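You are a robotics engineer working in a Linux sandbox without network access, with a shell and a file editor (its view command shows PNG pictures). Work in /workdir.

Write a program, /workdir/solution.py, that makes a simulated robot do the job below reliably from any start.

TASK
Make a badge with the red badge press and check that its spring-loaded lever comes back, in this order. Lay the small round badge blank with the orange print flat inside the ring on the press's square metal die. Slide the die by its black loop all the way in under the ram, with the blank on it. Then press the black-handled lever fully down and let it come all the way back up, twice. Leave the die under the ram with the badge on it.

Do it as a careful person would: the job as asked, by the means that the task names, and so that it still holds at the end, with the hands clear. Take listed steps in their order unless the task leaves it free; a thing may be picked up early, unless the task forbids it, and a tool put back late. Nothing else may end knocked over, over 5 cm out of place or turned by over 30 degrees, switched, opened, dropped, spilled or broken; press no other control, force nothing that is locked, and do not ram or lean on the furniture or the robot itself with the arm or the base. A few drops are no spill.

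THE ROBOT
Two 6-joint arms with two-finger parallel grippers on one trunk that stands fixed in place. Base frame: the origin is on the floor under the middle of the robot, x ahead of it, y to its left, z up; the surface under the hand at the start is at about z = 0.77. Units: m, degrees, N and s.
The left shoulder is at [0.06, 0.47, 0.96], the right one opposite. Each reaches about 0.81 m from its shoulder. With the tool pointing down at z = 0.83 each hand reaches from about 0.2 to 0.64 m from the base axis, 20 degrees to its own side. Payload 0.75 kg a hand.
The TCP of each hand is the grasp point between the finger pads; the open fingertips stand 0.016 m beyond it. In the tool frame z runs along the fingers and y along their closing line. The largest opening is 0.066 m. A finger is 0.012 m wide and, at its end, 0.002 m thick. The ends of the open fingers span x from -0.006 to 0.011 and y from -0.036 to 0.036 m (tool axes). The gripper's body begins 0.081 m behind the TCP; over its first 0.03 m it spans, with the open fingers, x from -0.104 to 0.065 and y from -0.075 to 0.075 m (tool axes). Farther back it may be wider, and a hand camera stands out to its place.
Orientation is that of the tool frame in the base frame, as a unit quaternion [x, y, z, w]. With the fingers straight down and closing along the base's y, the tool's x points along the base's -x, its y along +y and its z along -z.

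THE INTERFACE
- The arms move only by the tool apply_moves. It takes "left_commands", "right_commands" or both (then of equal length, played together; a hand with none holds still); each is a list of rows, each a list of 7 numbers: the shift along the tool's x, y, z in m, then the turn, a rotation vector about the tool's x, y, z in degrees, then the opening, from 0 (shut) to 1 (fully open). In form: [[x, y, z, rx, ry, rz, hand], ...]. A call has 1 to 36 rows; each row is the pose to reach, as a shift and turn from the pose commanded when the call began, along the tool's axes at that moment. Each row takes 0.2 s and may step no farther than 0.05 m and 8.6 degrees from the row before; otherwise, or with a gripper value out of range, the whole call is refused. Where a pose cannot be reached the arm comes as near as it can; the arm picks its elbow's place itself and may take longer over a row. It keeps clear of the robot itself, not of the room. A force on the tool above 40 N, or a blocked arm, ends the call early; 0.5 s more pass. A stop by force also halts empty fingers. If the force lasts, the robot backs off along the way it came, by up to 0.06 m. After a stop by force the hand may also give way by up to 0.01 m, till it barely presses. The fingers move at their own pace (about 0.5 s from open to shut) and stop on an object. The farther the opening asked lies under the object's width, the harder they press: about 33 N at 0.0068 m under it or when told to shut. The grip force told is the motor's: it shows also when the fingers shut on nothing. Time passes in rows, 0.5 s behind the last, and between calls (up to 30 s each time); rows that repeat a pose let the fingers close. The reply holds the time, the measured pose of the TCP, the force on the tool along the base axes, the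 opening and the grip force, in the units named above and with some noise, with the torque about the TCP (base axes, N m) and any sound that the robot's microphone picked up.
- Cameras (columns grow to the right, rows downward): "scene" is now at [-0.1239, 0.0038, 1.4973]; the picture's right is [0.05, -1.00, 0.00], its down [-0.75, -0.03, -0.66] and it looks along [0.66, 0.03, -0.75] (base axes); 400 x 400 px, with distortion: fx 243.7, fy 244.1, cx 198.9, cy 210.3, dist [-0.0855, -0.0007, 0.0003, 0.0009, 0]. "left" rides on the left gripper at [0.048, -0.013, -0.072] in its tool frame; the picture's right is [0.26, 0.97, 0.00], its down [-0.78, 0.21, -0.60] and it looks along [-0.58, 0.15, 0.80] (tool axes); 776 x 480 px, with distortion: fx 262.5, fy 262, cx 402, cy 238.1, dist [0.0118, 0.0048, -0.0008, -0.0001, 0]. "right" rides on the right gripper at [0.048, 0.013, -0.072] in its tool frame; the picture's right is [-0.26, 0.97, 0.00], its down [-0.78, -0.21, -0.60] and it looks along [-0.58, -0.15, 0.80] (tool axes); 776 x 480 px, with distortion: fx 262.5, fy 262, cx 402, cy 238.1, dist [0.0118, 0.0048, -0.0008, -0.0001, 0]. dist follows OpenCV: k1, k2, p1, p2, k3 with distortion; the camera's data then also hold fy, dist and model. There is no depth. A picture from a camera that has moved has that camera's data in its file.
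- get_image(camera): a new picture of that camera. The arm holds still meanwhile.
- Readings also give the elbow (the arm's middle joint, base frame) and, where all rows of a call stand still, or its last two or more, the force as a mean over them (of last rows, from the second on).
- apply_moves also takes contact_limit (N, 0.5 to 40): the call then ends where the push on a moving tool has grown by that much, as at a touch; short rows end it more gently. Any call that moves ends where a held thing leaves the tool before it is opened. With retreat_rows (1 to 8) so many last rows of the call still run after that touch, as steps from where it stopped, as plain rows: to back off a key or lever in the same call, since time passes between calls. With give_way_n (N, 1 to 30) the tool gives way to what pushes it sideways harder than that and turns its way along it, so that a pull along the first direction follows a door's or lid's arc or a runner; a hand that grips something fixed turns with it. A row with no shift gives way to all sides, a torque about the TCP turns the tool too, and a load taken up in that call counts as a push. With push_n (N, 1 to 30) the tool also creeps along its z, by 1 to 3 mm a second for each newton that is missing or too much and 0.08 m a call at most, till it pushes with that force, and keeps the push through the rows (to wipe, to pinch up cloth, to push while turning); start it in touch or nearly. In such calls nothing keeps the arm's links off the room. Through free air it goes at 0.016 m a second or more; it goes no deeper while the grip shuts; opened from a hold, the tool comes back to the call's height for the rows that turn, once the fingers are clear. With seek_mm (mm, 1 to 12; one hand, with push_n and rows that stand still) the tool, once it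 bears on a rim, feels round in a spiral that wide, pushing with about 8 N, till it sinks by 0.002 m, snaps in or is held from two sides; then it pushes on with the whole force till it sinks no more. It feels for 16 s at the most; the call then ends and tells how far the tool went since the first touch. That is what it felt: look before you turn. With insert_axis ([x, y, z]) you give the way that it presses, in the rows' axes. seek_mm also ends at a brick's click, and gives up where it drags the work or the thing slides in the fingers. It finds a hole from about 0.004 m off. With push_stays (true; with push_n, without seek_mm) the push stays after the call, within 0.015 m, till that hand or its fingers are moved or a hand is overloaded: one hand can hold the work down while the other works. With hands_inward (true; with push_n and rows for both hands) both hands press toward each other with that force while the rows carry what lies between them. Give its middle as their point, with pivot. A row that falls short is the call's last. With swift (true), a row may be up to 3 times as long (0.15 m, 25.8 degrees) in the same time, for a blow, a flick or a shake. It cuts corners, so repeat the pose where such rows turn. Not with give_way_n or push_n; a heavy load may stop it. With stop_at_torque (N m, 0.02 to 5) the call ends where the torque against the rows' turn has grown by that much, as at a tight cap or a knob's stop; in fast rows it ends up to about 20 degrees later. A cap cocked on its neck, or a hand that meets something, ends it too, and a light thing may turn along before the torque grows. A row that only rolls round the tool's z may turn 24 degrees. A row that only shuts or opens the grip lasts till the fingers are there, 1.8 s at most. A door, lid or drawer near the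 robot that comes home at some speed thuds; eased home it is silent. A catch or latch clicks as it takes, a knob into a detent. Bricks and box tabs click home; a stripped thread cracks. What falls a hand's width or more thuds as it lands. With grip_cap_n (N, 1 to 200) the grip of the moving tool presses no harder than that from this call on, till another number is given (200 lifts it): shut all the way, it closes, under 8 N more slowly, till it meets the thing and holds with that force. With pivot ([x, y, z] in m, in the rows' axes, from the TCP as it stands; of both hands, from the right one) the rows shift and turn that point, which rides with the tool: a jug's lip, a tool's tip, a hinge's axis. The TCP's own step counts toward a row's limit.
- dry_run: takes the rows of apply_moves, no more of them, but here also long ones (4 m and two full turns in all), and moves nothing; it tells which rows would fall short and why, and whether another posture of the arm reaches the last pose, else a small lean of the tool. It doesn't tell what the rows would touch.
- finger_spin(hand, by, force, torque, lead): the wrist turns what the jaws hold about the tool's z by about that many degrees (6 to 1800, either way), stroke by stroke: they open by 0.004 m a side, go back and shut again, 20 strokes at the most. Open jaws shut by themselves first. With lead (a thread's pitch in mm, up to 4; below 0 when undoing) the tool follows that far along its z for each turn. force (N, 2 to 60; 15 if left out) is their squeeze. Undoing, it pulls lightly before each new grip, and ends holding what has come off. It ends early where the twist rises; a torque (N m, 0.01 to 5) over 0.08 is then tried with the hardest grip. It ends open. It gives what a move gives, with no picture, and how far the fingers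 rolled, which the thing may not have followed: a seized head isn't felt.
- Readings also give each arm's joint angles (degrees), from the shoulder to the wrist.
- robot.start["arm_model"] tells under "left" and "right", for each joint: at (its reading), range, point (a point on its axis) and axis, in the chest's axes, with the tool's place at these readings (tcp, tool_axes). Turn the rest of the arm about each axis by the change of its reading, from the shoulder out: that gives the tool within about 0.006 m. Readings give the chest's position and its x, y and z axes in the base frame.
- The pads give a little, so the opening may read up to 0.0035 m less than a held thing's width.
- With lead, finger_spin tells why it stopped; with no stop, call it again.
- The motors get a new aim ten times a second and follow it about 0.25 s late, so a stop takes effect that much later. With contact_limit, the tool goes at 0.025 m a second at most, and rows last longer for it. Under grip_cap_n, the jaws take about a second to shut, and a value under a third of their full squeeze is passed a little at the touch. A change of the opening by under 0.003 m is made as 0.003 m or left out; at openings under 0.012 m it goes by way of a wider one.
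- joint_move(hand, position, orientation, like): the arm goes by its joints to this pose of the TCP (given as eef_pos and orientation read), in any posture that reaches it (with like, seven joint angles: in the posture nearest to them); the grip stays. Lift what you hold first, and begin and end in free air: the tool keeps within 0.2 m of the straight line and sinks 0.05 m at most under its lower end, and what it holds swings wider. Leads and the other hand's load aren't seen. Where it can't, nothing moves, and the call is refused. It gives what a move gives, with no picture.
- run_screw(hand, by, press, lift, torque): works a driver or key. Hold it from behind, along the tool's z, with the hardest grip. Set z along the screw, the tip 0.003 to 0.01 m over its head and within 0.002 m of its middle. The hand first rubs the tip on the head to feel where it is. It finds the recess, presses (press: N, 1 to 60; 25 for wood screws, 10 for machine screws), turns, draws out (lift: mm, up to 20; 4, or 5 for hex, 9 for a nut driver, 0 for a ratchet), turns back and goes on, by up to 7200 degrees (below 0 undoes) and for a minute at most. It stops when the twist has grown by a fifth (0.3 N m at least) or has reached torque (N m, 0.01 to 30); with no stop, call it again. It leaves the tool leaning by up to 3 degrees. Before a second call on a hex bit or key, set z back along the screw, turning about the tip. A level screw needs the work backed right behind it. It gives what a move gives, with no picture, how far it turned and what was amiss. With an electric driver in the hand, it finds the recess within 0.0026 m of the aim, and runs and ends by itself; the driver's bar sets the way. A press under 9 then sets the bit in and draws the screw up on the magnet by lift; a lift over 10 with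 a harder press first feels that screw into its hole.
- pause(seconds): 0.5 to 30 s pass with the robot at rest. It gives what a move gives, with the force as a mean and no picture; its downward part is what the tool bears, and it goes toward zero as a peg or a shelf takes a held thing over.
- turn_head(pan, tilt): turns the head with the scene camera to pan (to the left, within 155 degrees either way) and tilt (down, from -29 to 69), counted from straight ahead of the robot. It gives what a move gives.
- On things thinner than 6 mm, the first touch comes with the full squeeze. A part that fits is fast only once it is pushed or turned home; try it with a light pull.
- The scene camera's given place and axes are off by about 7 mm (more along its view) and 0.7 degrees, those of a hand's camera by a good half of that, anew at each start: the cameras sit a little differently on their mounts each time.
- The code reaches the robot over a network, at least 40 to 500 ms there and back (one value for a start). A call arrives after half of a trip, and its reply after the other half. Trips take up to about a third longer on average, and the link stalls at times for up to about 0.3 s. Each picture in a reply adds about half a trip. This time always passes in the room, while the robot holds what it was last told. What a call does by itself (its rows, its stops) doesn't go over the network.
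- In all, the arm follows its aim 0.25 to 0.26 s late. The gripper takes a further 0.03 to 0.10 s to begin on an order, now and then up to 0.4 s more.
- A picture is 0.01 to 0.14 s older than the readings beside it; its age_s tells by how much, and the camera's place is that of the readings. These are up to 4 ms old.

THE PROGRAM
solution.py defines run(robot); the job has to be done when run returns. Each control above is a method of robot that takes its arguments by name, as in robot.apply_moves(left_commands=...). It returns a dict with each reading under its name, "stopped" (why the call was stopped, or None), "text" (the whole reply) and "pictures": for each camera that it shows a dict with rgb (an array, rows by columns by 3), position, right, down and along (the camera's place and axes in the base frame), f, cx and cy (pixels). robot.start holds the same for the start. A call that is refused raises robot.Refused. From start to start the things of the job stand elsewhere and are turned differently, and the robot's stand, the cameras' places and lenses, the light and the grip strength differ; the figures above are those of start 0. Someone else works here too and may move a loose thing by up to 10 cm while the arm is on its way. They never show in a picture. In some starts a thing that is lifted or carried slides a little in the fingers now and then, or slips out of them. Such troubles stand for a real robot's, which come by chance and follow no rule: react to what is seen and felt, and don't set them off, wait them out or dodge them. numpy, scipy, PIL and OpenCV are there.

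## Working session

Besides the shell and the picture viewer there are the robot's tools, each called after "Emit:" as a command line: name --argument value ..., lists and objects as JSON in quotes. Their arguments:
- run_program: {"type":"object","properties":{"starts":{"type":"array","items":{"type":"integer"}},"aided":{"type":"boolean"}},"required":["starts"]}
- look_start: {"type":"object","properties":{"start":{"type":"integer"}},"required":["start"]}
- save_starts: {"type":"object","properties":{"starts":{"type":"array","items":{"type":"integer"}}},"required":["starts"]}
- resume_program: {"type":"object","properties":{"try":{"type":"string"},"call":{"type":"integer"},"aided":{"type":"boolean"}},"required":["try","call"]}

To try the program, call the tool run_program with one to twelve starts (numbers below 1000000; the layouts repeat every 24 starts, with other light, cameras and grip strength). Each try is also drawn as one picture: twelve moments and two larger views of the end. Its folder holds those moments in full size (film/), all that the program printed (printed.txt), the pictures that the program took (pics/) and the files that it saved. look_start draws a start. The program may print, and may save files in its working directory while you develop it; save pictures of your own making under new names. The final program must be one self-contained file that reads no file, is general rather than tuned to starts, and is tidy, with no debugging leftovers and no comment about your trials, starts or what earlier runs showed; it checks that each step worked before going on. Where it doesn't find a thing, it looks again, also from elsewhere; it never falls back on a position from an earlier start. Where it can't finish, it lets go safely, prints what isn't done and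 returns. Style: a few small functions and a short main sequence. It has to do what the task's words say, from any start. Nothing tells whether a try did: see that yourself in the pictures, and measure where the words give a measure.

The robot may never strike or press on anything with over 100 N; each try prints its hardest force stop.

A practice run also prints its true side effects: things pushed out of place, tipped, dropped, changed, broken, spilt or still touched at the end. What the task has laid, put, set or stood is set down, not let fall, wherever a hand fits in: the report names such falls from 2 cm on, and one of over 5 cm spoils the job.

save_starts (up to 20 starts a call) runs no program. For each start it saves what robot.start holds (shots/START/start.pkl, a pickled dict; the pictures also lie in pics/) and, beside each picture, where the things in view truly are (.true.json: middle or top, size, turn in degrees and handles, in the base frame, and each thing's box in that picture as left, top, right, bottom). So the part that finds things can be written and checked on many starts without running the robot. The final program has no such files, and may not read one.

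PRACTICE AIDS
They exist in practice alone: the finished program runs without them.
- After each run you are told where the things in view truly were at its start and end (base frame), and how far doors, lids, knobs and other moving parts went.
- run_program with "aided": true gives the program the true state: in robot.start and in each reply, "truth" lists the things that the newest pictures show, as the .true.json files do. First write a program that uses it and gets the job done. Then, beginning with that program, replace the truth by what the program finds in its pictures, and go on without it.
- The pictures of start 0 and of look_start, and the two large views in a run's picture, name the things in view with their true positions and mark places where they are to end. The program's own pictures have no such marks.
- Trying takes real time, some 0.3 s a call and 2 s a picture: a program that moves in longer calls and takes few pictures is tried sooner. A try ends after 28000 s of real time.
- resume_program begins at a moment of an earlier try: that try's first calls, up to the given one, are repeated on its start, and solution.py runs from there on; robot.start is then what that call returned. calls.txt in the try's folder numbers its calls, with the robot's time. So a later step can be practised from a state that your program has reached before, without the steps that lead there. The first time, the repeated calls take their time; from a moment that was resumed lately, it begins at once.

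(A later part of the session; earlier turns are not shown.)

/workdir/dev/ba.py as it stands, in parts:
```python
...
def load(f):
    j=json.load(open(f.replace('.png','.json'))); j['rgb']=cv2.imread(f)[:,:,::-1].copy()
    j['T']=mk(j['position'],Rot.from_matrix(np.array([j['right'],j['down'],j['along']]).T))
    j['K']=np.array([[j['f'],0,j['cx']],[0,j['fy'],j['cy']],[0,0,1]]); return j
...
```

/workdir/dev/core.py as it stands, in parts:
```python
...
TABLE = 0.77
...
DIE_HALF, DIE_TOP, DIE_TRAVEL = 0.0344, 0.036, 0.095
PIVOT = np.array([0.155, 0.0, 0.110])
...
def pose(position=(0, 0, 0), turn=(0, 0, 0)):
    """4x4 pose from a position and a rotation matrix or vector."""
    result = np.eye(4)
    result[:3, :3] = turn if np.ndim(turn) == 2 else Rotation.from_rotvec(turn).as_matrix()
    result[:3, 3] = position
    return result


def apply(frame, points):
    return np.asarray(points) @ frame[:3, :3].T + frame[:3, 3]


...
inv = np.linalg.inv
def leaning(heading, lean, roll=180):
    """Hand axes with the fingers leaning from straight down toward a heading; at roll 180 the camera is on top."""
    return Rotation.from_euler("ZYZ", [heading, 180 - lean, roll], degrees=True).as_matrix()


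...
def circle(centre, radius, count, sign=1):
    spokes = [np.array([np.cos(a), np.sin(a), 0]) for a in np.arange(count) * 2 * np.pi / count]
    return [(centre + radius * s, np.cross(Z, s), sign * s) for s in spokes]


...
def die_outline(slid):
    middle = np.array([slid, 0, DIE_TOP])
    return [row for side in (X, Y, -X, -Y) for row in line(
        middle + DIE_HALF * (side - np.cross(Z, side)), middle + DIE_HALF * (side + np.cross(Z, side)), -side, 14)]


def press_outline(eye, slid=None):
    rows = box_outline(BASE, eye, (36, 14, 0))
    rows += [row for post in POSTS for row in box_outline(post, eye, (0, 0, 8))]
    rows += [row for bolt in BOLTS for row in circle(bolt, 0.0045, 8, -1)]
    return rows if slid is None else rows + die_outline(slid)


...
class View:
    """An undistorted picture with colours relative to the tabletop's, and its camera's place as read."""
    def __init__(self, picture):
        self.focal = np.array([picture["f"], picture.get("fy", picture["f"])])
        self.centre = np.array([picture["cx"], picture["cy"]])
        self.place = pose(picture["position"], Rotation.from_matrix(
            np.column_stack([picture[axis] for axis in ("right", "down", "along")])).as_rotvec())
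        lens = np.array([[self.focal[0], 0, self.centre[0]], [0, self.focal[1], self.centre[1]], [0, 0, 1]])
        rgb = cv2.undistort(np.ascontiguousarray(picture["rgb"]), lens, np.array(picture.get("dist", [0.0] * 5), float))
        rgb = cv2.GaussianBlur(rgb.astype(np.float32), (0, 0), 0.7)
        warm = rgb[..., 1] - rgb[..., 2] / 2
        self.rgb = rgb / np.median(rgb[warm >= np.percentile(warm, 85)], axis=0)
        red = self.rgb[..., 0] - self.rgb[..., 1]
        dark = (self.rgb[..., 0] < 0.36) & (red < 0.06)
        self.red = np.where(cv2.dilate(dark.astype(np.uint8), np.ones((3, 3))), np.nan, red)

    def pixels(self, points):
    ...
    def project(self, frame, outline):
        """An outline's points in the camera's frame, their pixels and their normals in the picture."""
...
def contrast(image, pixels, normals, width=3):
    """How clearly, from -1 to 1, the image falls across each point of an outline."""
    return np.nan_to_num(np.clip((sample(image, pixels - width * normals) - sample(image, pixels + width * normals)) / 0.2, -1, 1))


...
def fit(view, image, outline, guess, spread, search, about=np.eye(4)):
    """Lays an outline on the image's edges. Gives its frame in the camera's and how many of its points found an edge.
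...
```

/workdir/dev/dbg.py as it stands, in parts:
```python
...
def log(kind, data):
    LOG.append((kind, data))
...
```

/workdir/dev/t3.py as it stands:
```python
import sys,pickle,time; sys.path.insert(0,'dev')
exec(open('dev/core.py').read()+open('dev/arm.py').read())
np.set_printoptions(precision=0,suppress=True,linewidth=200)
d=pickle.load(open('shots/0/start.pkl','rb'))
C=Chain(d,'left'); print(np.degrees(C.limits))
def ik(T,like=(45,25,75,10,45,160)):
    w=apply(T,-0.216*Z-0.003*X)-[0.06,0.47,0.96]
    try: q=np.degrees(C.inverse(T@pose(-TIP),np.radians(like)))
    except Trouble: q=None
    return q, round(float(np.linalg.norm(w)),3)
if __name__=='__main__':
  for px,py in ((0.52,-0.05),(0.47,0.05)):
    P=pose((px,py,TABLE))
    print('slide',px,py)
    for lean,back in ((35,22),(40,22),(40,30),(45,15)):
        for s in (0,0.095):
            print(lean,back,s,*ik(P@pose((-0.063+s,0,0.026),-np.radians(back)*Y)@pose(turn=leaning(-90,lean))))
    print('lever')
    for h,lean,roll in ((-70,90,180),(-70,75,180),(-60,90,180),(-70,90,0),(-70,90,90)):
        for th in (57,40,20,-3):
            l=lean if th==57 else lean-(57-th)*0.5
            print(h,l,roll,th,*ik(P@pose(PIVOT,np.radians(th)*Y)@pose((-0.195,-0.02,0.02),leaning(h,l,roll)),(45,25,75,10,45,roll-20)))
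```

View /workdir/m.png

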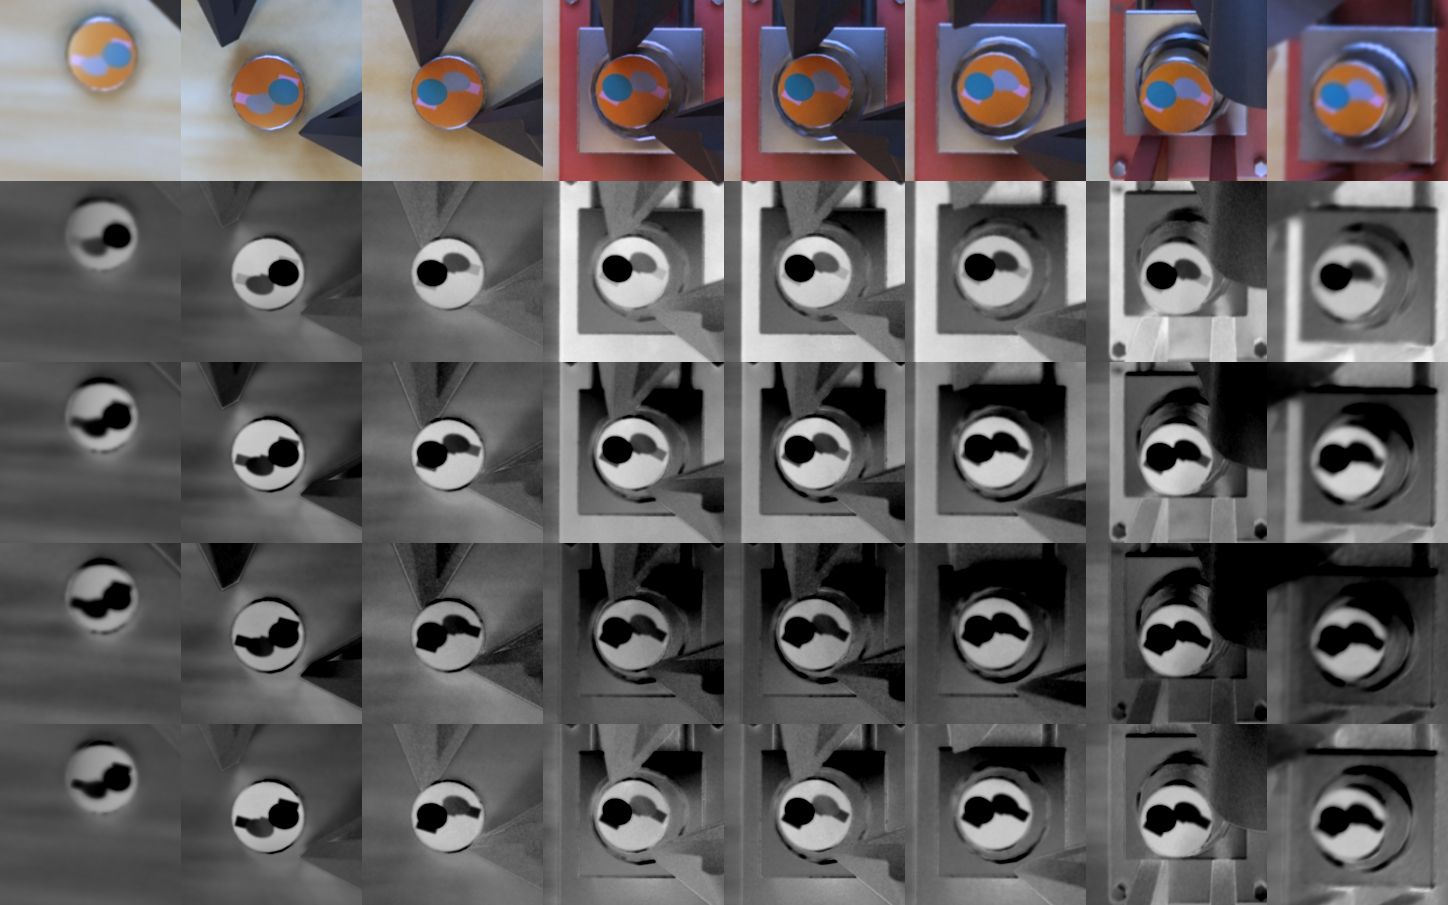

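```bash
cd /workdir; python - <<'E'
s=open('dev/core.py').read()
s=s.replace('''        red = self.rgb[..., 0] - self.rgb[..., 1]
        dark = (self.rgb[..., 0] < 0.36) & (red < 0.06)
        self.red = np.where(cv2.dilate(dark.astype(np.uint8), np.ones((3, 3))), np.nan, red)
''','''        r, g, b = np.moveaxis(self.rgb, -1, 0)
        dark = (r < 0.36) & (r - g < 0.06)
        self.red = np.where(cv2.dilate(dark.astype(np.uint8), np.ones((3, 3))), np.nan, r - g)
        self.orange = np.minimum(r - g, g - b + 0.1) / (r + 0.1)
''')
open('dev/core.py','w').write(s)
E
cat > dev/t6.py <<'E'
import sys,pickle,json,time; sys.path.insert(0,'dev')
from core import *
np.set_printoptions(precision=1,suppress=True,linewidth=200)
R=float(sys.argv[1])
for r in sys.argv[2:]:
    L=pickle.load(open(f'runs/{r}/log.pkl','rb'))
    press=[e for k,e in L if k=='sight'][0]['press']
    for i,(k,e) in enumerate(L):
        if k!='look' or e['mount'] is None: continue
        T=e['truth']; bb=[t for t in T if t['name']=='badge blank']
        if not bb: continue
        die=np.array([t for t in T if 'top' in t][0]['top']); slid=[t for t in T if t.get('moves')=='slides'][0]['now']
        b=np.array(bb[0]['centre'])-die+[slid,0,DIE_TOP]
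        s=i+1<len(L) and L[i+1][0]=='sight'
        cam=(L[i+1][1]['tips'] if s else e['tips'])@e['mount']
        v=View(e['picture']); guess=inv(cam)@press@pose(b+[0.01,0.01,0.003]); t=time.time()
        f,c=fit(v,v.orange,circle(np.zeros(3),R,40),guess,(0.05,0.05,0.02,1e-5,1e-5,1e-5),150,guess)
        p=(inv(press)@cam@f)[:3,3]
        print(r,i,'S' if s else '-','dist',round(f[2,3]*1000),'true',b*1000,'err',(p-b)*1000,round(c),round(time.time()-t,2))
E
python dev/t6.py 0.018 006_start8
```

```text
006_start8 1 S dist 261 true [ 31. 136.   4.] err [ 1.8  1.1 -8.5] 25 0.12
006_start8 5 S dist 190 true [ 31. 136.   4.] err [-0.1 -3.7 -3.2] 32 0.08
006_start8 8 - dist 129 true [ 31. 136.   4.] err [-0.2 -3.5 -0.7] 34 0.07
006_start8 10 - dist 107 true [ 31. 136.   4.] err [-0.1 -3.3 -0.1] 33 0.08
006_start8 13 - dist 107 true [ 31. 135.   4.] err [ 0.3 -3.4  0.2] 34 0.08
006_start8 15 S dist 105 true [-1.  3. 59.] err [ 0.4 -0.5  3.7] 28 0.08
006_start8 18 S dist 106 true [ 0. -2. 50.] err [ 0.4 -0.2  2.9] 30 0.07
006_start8 21 S dist 107 true [ 1. -2. 42.] err [-0.1 -0.7  1.8] 33 0.08
006_start8 24 S dist 106 true [ 1.3 -2.  42. ] err [-0.2 -0.4  2.3] 32 0.08
006_start8 27 S dist 142 true [ 1. -2. 41.] err [ 0.1 -1.   0.6] 33 0.08
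006_start8 31 S dist 160 true [ 1. -2. 41.] err [ 1.8 -0.5  5.6] 21 0.08
006_start8 35 S dist 125 true [ 1. -2. 41.] err [ 3.6 -0.9  3.5] 22 0.07
006_start8 38 S dist 105 true [ 1. -2. 41.] err [ 3.3 -0.5  4. ] 27 0.08
006_start8 43 S dist 105 true [49.7 -2.  42. ] err [ 2.4 -0.6  3.4] 34 0.08
006_start8 46 S dist 106 true [94.5 -2.  42. ] err [ 2.4 -1.1  3.3] 32 0.08
006_start8 49 S dist 103 true [96. -2. 42.] err [ 2.4 -1.   3.4] 28 0.08
006_start8 53 S dist 188 true [96. -2. 42.] err [ 4.5 -1.5  1.9] 21 0.08
006_start8 58 - dist 246 true [96. -2. 42.] err [ 4.1 -2.4  6.6] 34 0.08
006_start8 60 - dist 183 true [96. -2. 42.] err [ 2.8 -2.4 -6.1] 26 0.07
006_start8 62 - dist 145 true [96. -2. 42.] err [-1.1  5.7 50.2] 8 0.07
006_start8 64 - dist 155 true [96. -2. 42.] err [-1.5  5.  35.1] 12 0.07
006_start8 66 - dist 168 true [96. -2. 42.] err [-6.6  4.6 17.6] 12 0.08
006_start8 68 - dist 158 true [96. -2. 42.] err [-10.   12.   21.2] 10 0.08
006_start8 70 - dist 150 true [96. -2. 42.] err [87.5  5.  27.4] 6 0.08
006_start8 72 - dist 177 true [97. -2. 41.] err [116.2   2.1   9.8] 9 0.08
006_start8 74 - dist 189 true [97. -2. 41.] err [121.  -45.2  43. ] 5 0.08
006_start8 76 - dist 221 true [97. -2. 41.] err [ 83.1  -4.6 -12. ] 5 0.08
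006_start8 79 - dist 163 true [95.7 -2.  41. ] err [25.6 11.7 32.9] 10 0.08
006_start8 81 - dist 278 true [95.5 -2.  41. ] err [ 4.3 -4.9  5.1] 37 0.08
```

```bash
cd /workdir; cat > dev/t7.py <<'E'
import sys,pickle,json,time; sys.path.insert(0,'dev')
from core import *
np.set_printoptions(precision=1,suppress=True,linewidth=200)
for r in sys.argv[1:]:
    L=pickle.load(open(f'runs/{r}/log.pkl','rb'))
    press=[e for k,e in L if k=='sight'][0]['press']
    for i,(k,e) in enumerate(L):
        if k!='look' or e['mount'] is None: continue
        if not(i+1<len(L) and L[i+1][0]=='sight') and i not in (58,81): continue
        T=e['truth']
        if not [t for t in T if 'top' in t]: continue
        die=np.array([t for t in T if 'top' in t][0]['top']); slid=[t for t in T if t.get('moves')=='slides'][0]['now']
        v=View(e['picture']); guess=inv(e['tips']@e['mount'])@press; eye=inv(guess)[:3,3]
        f0,c0=fit(v,v.red,press_outline(eye),guess,(0.02,)*3+(0.06,)*3,40)
        S=np.arange(0,0.0951,0.0019); sc=[contrast(v.red,*v.project(f0@pose(s*X),die_outline(0))[1:]).sum() for s in S]
        s0=S[np.argmax(sc)]; g=f0@pose(s0*X)
        fd,cd=fit(v,v.red,die_outline(0),g,(0.005,0.002,0.002,1e-5,1e-5,1e-5),6,g)
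        d=(inv(f0)@fd)[:3,3]
        f1,c1=fit(v,v.red,press_outline(eye,slid),guess,(0.02,)*3+(0.06,)*3,40)
        tip=lambda f:(inv(f)@inv(e['mount']))[:3,3]*1000
        out=f'{r} {i} nodie {c0:.0f} tips {tip(f0)} withdie {c1:.0f} diff {tip(f1)-tip(f0)} die {cd:.0f} err {(d-[slid,0,0])*1000}'
        bb=[t for t in T if t['name']=='badge blank']
        if bb and bb[0]['centre'][2]>0.8:
            b=np.array(bb[0]['centre'])-die+[0,0,DIE_TOP]; g=fd@pose(b+0.0035*Z)
            f,c=fit(v,v.orange,circle(np.zeros(3),0.0177,40),g,(0.05,0.05,0.02,1e-5,1e-5,1e-5),30,g)
            out+=f' blank-die err {(inv(g)@f)[:3,3]*1000} {c:.0f}'
        print(out)
E
python dev/t7.py 006_start8 005_start7
```

```text
006_start8 1 nodie 86 tips [-10.9  91.2 156. ] withdie 133 diff [ 0.2 -1.8  1. ] die 46 err [-0.2  1.4  1.6]
006_start8 5 nodie 45 tips [ 31.5 132.6  83.8] withdie 75 diff [ 0.2 -0.   0.2] die 30 err [-0.2  0.3  0.3]
006_start8 15 nodie 73 tips [-1.4  3.9 60.5] withdie 105 diff [-0.2 -0.1 -0. ] die 33 err [ 0.2  0.  -0. ] blank-die err [ 0.4 -0.1  2. ] 28
006_start8 18 nodie 63 tips [-0.2 -0.6 51.3] withdie 97 diff [-0.2 -0.2 -0. ] die 33 err [0.2 0.2 0.2] blank-die err [0.5 0.2 1.1] 29
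006_start8 21 nodie 59 tips [ 0.7 -1.1 43.6] withdie 86 diff [-0.4  0.2 -0.2] die 30 err [ 0.4 -0.1  0.1] blank-die err [-0.1 -0.4  0. ] 32
006_start8 24 nodie 60 tips [ 1.4 -0.5 43.5] withdie 89 diff [-0.4  0.2 -0.2] die 32 err [ 0.5 -0.1  0.2] blank-die err [ 0.  -0.2  0.5] 32
006_start8 27 nodie 76 tips [-0.1  3.8 77. ] withdie 111 diff [-0.1 -0.3  0.1] die 34 err [ 0.2  0.1 -0.1] blank-die err [ 0.1 -0.5 -0.5] 33
006_start8 31 nodie 111 tips [-83.3  -0.5  80.7] withdie 133 diff [-0.  -0.2 -0.3] die 23 err [ 0.5  0.1 -0.1] blank-die err [-0.3 -0.2  4.5] 21
006_start8 35 nodie 91 tips [-69.   -2.   45.9] withdie 120 diff [-0.  -0.2 -0.5] die 26 err [0.2 0.1 0.4] blank-die err [ 2.2 -0.7  1.3] 21
006_start8 38 nodie 83 tips [-62.1  -2.3  27.6] withdie 105 diff [-0.1 -0.3 -0.5] die 28 err [0.  0.5 0.8] blank-die err [ 1.9 -0.4  1.5] 26
006_start8 43 nodie 82 tips [-12.   -2.   28.3] withdie 120 diff [ 0.1  0.2 -0. ] die 37 err [-0.5 -0.   0.5] blank-die err [ 1.4 -0.4  0.9] 35
006_start8 46 nodie 82 tips [31.8 -2.2 28.1] withdie 100 diff [0.7 0.2 0.5] die 28 err [-1.6 -0.1  0.4] blank-die err [ 1.6 -0.6  0.9] 29
006_start8 49 nodie 74 tips [33.7 -4.2 26. ] withdie 96 diff [1.1 0.3 0.7] die 27 err [-2.2  0.   0.5] blank-die err [ 1.8 -0.7  0.7] 24
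006_start8 53 nodie 95 tips [-58.   -0.4  88.3] withdie 113 diff [ 0.1 -0.   0.2] die 20 err [-2.1  0.2  0.5] blank-die err [ 3.4 -1.3  0.3] 21
006_start8 58 nodie 67 tips [ 50.8  62.3 283.4] withdie 98 diff [-0.3 -0.5 -0.6] die 34 err [-1.4  0.4  0.7] blank-die err [ 0.8 -1.1  1.9] 33
006_start8 81 nodie 66 tips [ 50.1  92.  299.4] withdie 94 diff [-1.7  0.6 -1.9] die 33 err [-1.6 -0.   0.4] blank-die err [ 1.2 -2.7  0.9] 37
005_start7 1 nodie 66 tips [-43.7 129.7 188.5] withdie 107 diff [ 0.5  1.  -3.8] die 43 err [0.8 0.1 1. ]
005_start7 4 nodie 77 tips [-21.5  62.6 119.7] withdie 118 diff [-0.4 -0.6 -0. ] die 41 err [0.  0.6 1. ]
005_start7 21 nodie 76 tips [ 0.4  1.  87.8] withdie 107 diff [-0.4 -0.2 -0. ] die 31 err [0.4 0.1 0. ]
005_start7 28 nodie 63 tips [ 0.9 -1.2 61.8] withdie 93 diff [-0.6  0.2 -0.3] die 32 err [0.5 0.1 0.6]
005_start7 38 nodie 59 tips [ 4.5 -0.4 51.6] withdie 87 diff [-0.6  0.1 -0.3] die 33 err [0.4 0.2 0.8]
005_start7 48 nodie 59 tips [ 2.  -0.7 51.5] withdie 88 diff [-0.6  0.2 -0.3] die 31 err [0.5 0.1 0.7]
005_start7 51 nodie 58 tips [ 3.1 -0.7 51.5] withdie 82 diff [-0.5  0.2 -0.3] die 32 err [0.3 0.2 1. ]
005_start7 54 nodie 58 tips [ 3.5 -0.6 51.5] withdie 83 diff [-0.5  0.1 -0.3] die 33 err [0.3 0.3 0.9]
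005_start7 57 nodie 58 tips [ 5.4 -0.6 51.4] withdie 85 diff [-0.4  0.2 -0.3] die 32 err [0.2 0.2 0.9]
005_start7 60 nodie 60 tips [ 6.7 -0.6 51.5] withdie 84 diff [-0.5  0.2 -0.3] die 32 err [0.3 0.2 0.8]
005_start7 63 nodie 60 tips [ 9.3 -0.6 51.5] withdie 86 diff [-0.5  0.2 -0.3] die 31 err [0.3 0.2 0.9]
005_start7 66 nodie 63 tips [10.8 -0.7 51.5] withdie 89 diff [-0.5  0.1 -0.3] die 32 err [0.3 0.2 0.9]
```

```bash
cd /workdir; cat > dev/t8.py <<'E'
import sys; sys.path.insert(0,'dev')
from t3 import *
def loop(P,s,up=0.0,lean=38,back=22): return P @ pose((-0.063 + s, 0, 0.028), -np.radians(back) * Y) @ pose((0, -0.002, up - 0.002), leaning(-90, lean))
def lever(P,th,top=102): return P @ pose(PIVOT, np.radians(th) * Y) @ pose((-0.195, 0, 0.030), leaning(-70, np.interp(th, (-3, 57), (60, top)))) @ pose(0.03 * Z)
for px in (0.47,0.52):
  for py in (-0.05,0,0.05):
    P=pose((px,py,TABLE)); print(px,py)
    for n,Ts in (('loop',[loop(P,0,0.06),loop(P,0),loop(P,0.05),loop(P,0.102),loop(P,0.095,0.03),loop(P,0.03,0.07)]),
                 ('lever',[lever(P,62)@pose(-0.08*Z)]+[lever(P,t) for t in (62,45,20,0,-12)]),
                 ('insp',[P@pose((0.03,0.10,0.34),leaning(-70,60)),P@pose((0.02,0.12,0.33),leaning(-70,70))])):
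        q=np.array([45,25,75,10,45,160]); o=[]
        for T in Ts:
            qq,w=ik(T,q)
            if qq is not None: q=qq
            o.append(f'{w} {None if qq is None else qq[3:]}')
        print('  ',n,' | '.join(o))
E
python dev/t8.py
```

```text
[[-175.  175.]
 [-104.   70.]
 [   2.  178.]
 [-175.  175.]
 [-105.  126.]
 [-175.  175.]]
0.47 -0.05
   loop 0.47 [ 24.  15. 117.] | 0.48 [41. 11. 98.] | 0.511 [ 37.  18. 100.] | 0.547 [ 32.  25. 103.] | 0.534 [ 30.  25. 106.] | 0.486 [ 24.  19. 115.]
   lever 0.516 [ 90.  35. 139.] | 0.575 [ 75.  31. 158.] | 0.536 [ 94.  31. 120.] | 0.499 [96. 29. 91.] | 0.482 [103.  19.  67.] | 0.471 [142.  19.  18.]
   insp 0.515 [ 48.  45. 121.] | 0.467 [75. 39. 94.]
0.47 0
   loop 0.429 [45. 12. 93.] | 0.441 [74. 10. 63.] | 0.475 [57. 16. 77.] | 0.513 [46. 22. 86.] | 0.499 [43. 22. 89.] | 0.447 [40. 16. 96.]
   lever 0.491 [ 93.  40. 134.] | 0.546 [ 86.  34. 145.] | 0.505 [100.  36. 112.] | 0.465 [101.  33.  83.] | 0.445 [110.  23.  56.] | 0.433 [142.  25.  15.]
   insp 0.493 [ 53.  48. 113.] | 0.447 [77. 44. 89.]
0.47 0.05
   loop 0.391 [68. 12. 67.] | 0.404 [96. 13. 36.] | 0.441 [75. 17. 55.] | 0.481 [59. 22. 68.] | 0.467 [56. 22. 73.] | 0.411 [58. 16. 76.]
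   lever 0.47 [ 94.  45. 131.] | 0.52 [ 91.  39. 137.] | 0.477 [102.  41. 108.] | 0.435 [102.  38.  79.] | 0.411 [113.  28.  50.] | 0.398 [139.  31.  14.]
   insp 0.476 [ 56.  52. 107.] | 0.431 [77. 51. 85.]
0.52 -0.05
   loop 0.499 [ 27.  20. 111.] | 0.511 [ 37.  18. 100.] | 0.545 [ 32.  25. 103.] | 0.583 [ 27.  36. 107.] | 0.57 [ 27.  34. 108.] | 0.517 [ 26.  25. 111.]
   lever 0.556 [ 81.  38. 151.] | 0.614 None | 0.573 [ 81.  35. 136.] | 0.535 [ 85.  32. 103.] | 0.516 [85. 22. 83.] | 0.504 [120.  18.  38.]
   insp 0.552 [ 46.  51. 123.] | 0.506 [70. 43. 98.]
0.52 0
   loop 0.462 [42. 18. 93.] | 0.475 [57. 16. 77.] | 0.511 [46. 22. 85.] | 0.551 [38. 30. 92.] | 0.537 [37. 29. 94.] | 0.481 [38. 22. 96.]
   lever 0.533 [ 86.  42. 143.] | 0.587 [ 73.  39. 161.] | 0.545 [ 90.  38. 124.] | 0.504 [91. 36. 93.] | 0.482 [95. 26. 69.] | 0.469 [126.  24.  30.]
   insp 0.532 [ 51.  53. 116.] | 0.488 [73. 48. 93.]
0.52 0.05
   loop 0.427 [58. 18. 74.] | 0.441 [75. 17. 55.] | 0.48 [60. 22. 68.] | 0.522 [48. 28. 78.] | 0.508 [47. 28. 80.] | 0.447 [51. 21. 80.]
   lever 0.514 [ 88.  47. 138.] | 0.563 [ 81.  42. 149.] | 0.519 [ 93.  43. 117.] | 0.476 [94. 41. 87.] | 0.451 [100.  30.  61.] | 0.436 [126.  30.  26.]
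   insp 0.516 [ 55.  56. 109.] | 0.474 [74. 53. 89.]
```

```bash
cd /workdir; cat > dev/t8.py <<'E'
import sys; sys.path.insert(0,'dev')
from t3 import *
top,bot,h=map(float,sys.argv[1:4])
def lever(P,th): return P @ pose(PIVOT, np.radians(th) * Y) @ pose((-0.19, 0, -0.023), leaning(h, np.interp(th, (0, 57), (bot, top)),-90)) @ pose(0.028 * Z)
body=np.array(list(itertools.product((-0.107,0.062),(-0.075,0.075),(-0.097,-0.127))))
for px in (0.47,0.52):
  for py in (-0.05,0,0.05):
    P=pose((px,py,TABLE)); print(px,py)
    for n,Ts in (('lever',[lever(P,63)@pose(-0.12*Z)]+[lever(P,t) for t in (63,45,20,0,-10)]),):
        q=np.array([45,25,75,80,45,60]); o=[]
        for T in Ts:
            qq,w=ik(T,q)
            if qq is not None: q=qq
            o.append(f'{w} {None if qq is None else qq[3:]}')
        print('  ',n,' | '.join(o))
for t in (63,30,0): print(t,apply(lever(np.eye(4),t),body).T*1000)
E
python dev/t8.py 105 65 -75
```

```text
[[-175.  175.]
 [-104.   70.]
 [   2.  178.]
 [-175.  175.]
 [-105.  126.]
 [-175.  175.]]
0.47 -0.05
   lever 0.437 [118.  42.  20.] | 0.532 [110.  31.  33.] | 0.503 [120.  38.   3.] | 0.488 [113.  37. -19.] | 0.488 [113.  28. -39.] | 0.487 [131.  30. -65.]
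0.47 0
   lever 0.412 [114.  48.  20.] | 0.501 [113.  36.  28.] | 0.47 [121.  43.  -0.] | 0.454 [114.  43. -24.] | 0.453 [116.  33. -46.] | 0.452 [132.  36. -70.]
0.47 0.05
   lever 0.393 [110.  53.  21.] | 0.474 [113.  42.  25.] | 0.441 [119.  49.  -2.] | 0.424 [113.  48. -27.] | 0.42 [116.  38. -50.] | 0.42 [130.  41. -73.]
0.52 -0.05
   lever 0.478 [110.  43.  29.] | 0.57 [95. 32. 50.] | 0.54 [109.  38.  15.] | 0.525 [102.  38.  -7.] | 0.523 [ 98.  29. -24.] | 0.522 [116.  29. -50.]
0.52 0
   lever 0.456 [108.  48.  27.] | 0.542 [102.  37.  40.] | 0.51 [112.  44.  10.] | 0.494 [105.  43. -14.] | 0.491 [104.  34. -34.] | 0.489 [119.  34. -58.]
0.52 0.05
   lever 0.438 [106.  54.  27.] | 0.516 [105.  43.  35.] | 0.484 [111.  49.   7.] | 0.466 [105.  48. -19.] | 0.461 [105.  39. -40.] | 0.46 [120.  40. -63.]
63 [[134. 123.   9.  -1.  60.  49. -65. -75.]
 [111. 139.  73. 101.  67.  95.  30.  58.]
 [221. 225. 147. 150. 367. 370. 292. 295.]]
30 [[  94.   88.   17.   11.  -47.  -53. -125. -130.]
 [  89.  118.   99.  128.   45.   74.   55.   84.]
 [ 211.  216.   82.   88.  292.  298.  164.  170.]]
0 [[  60.   53.   44.   37. -103. -110. -119. -126.]
 [  57.   84.  119.  145.   14.   40.   75.  101.]
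 [ 184.  197.   48.   61.  184.  197.   48.   61.]]
```

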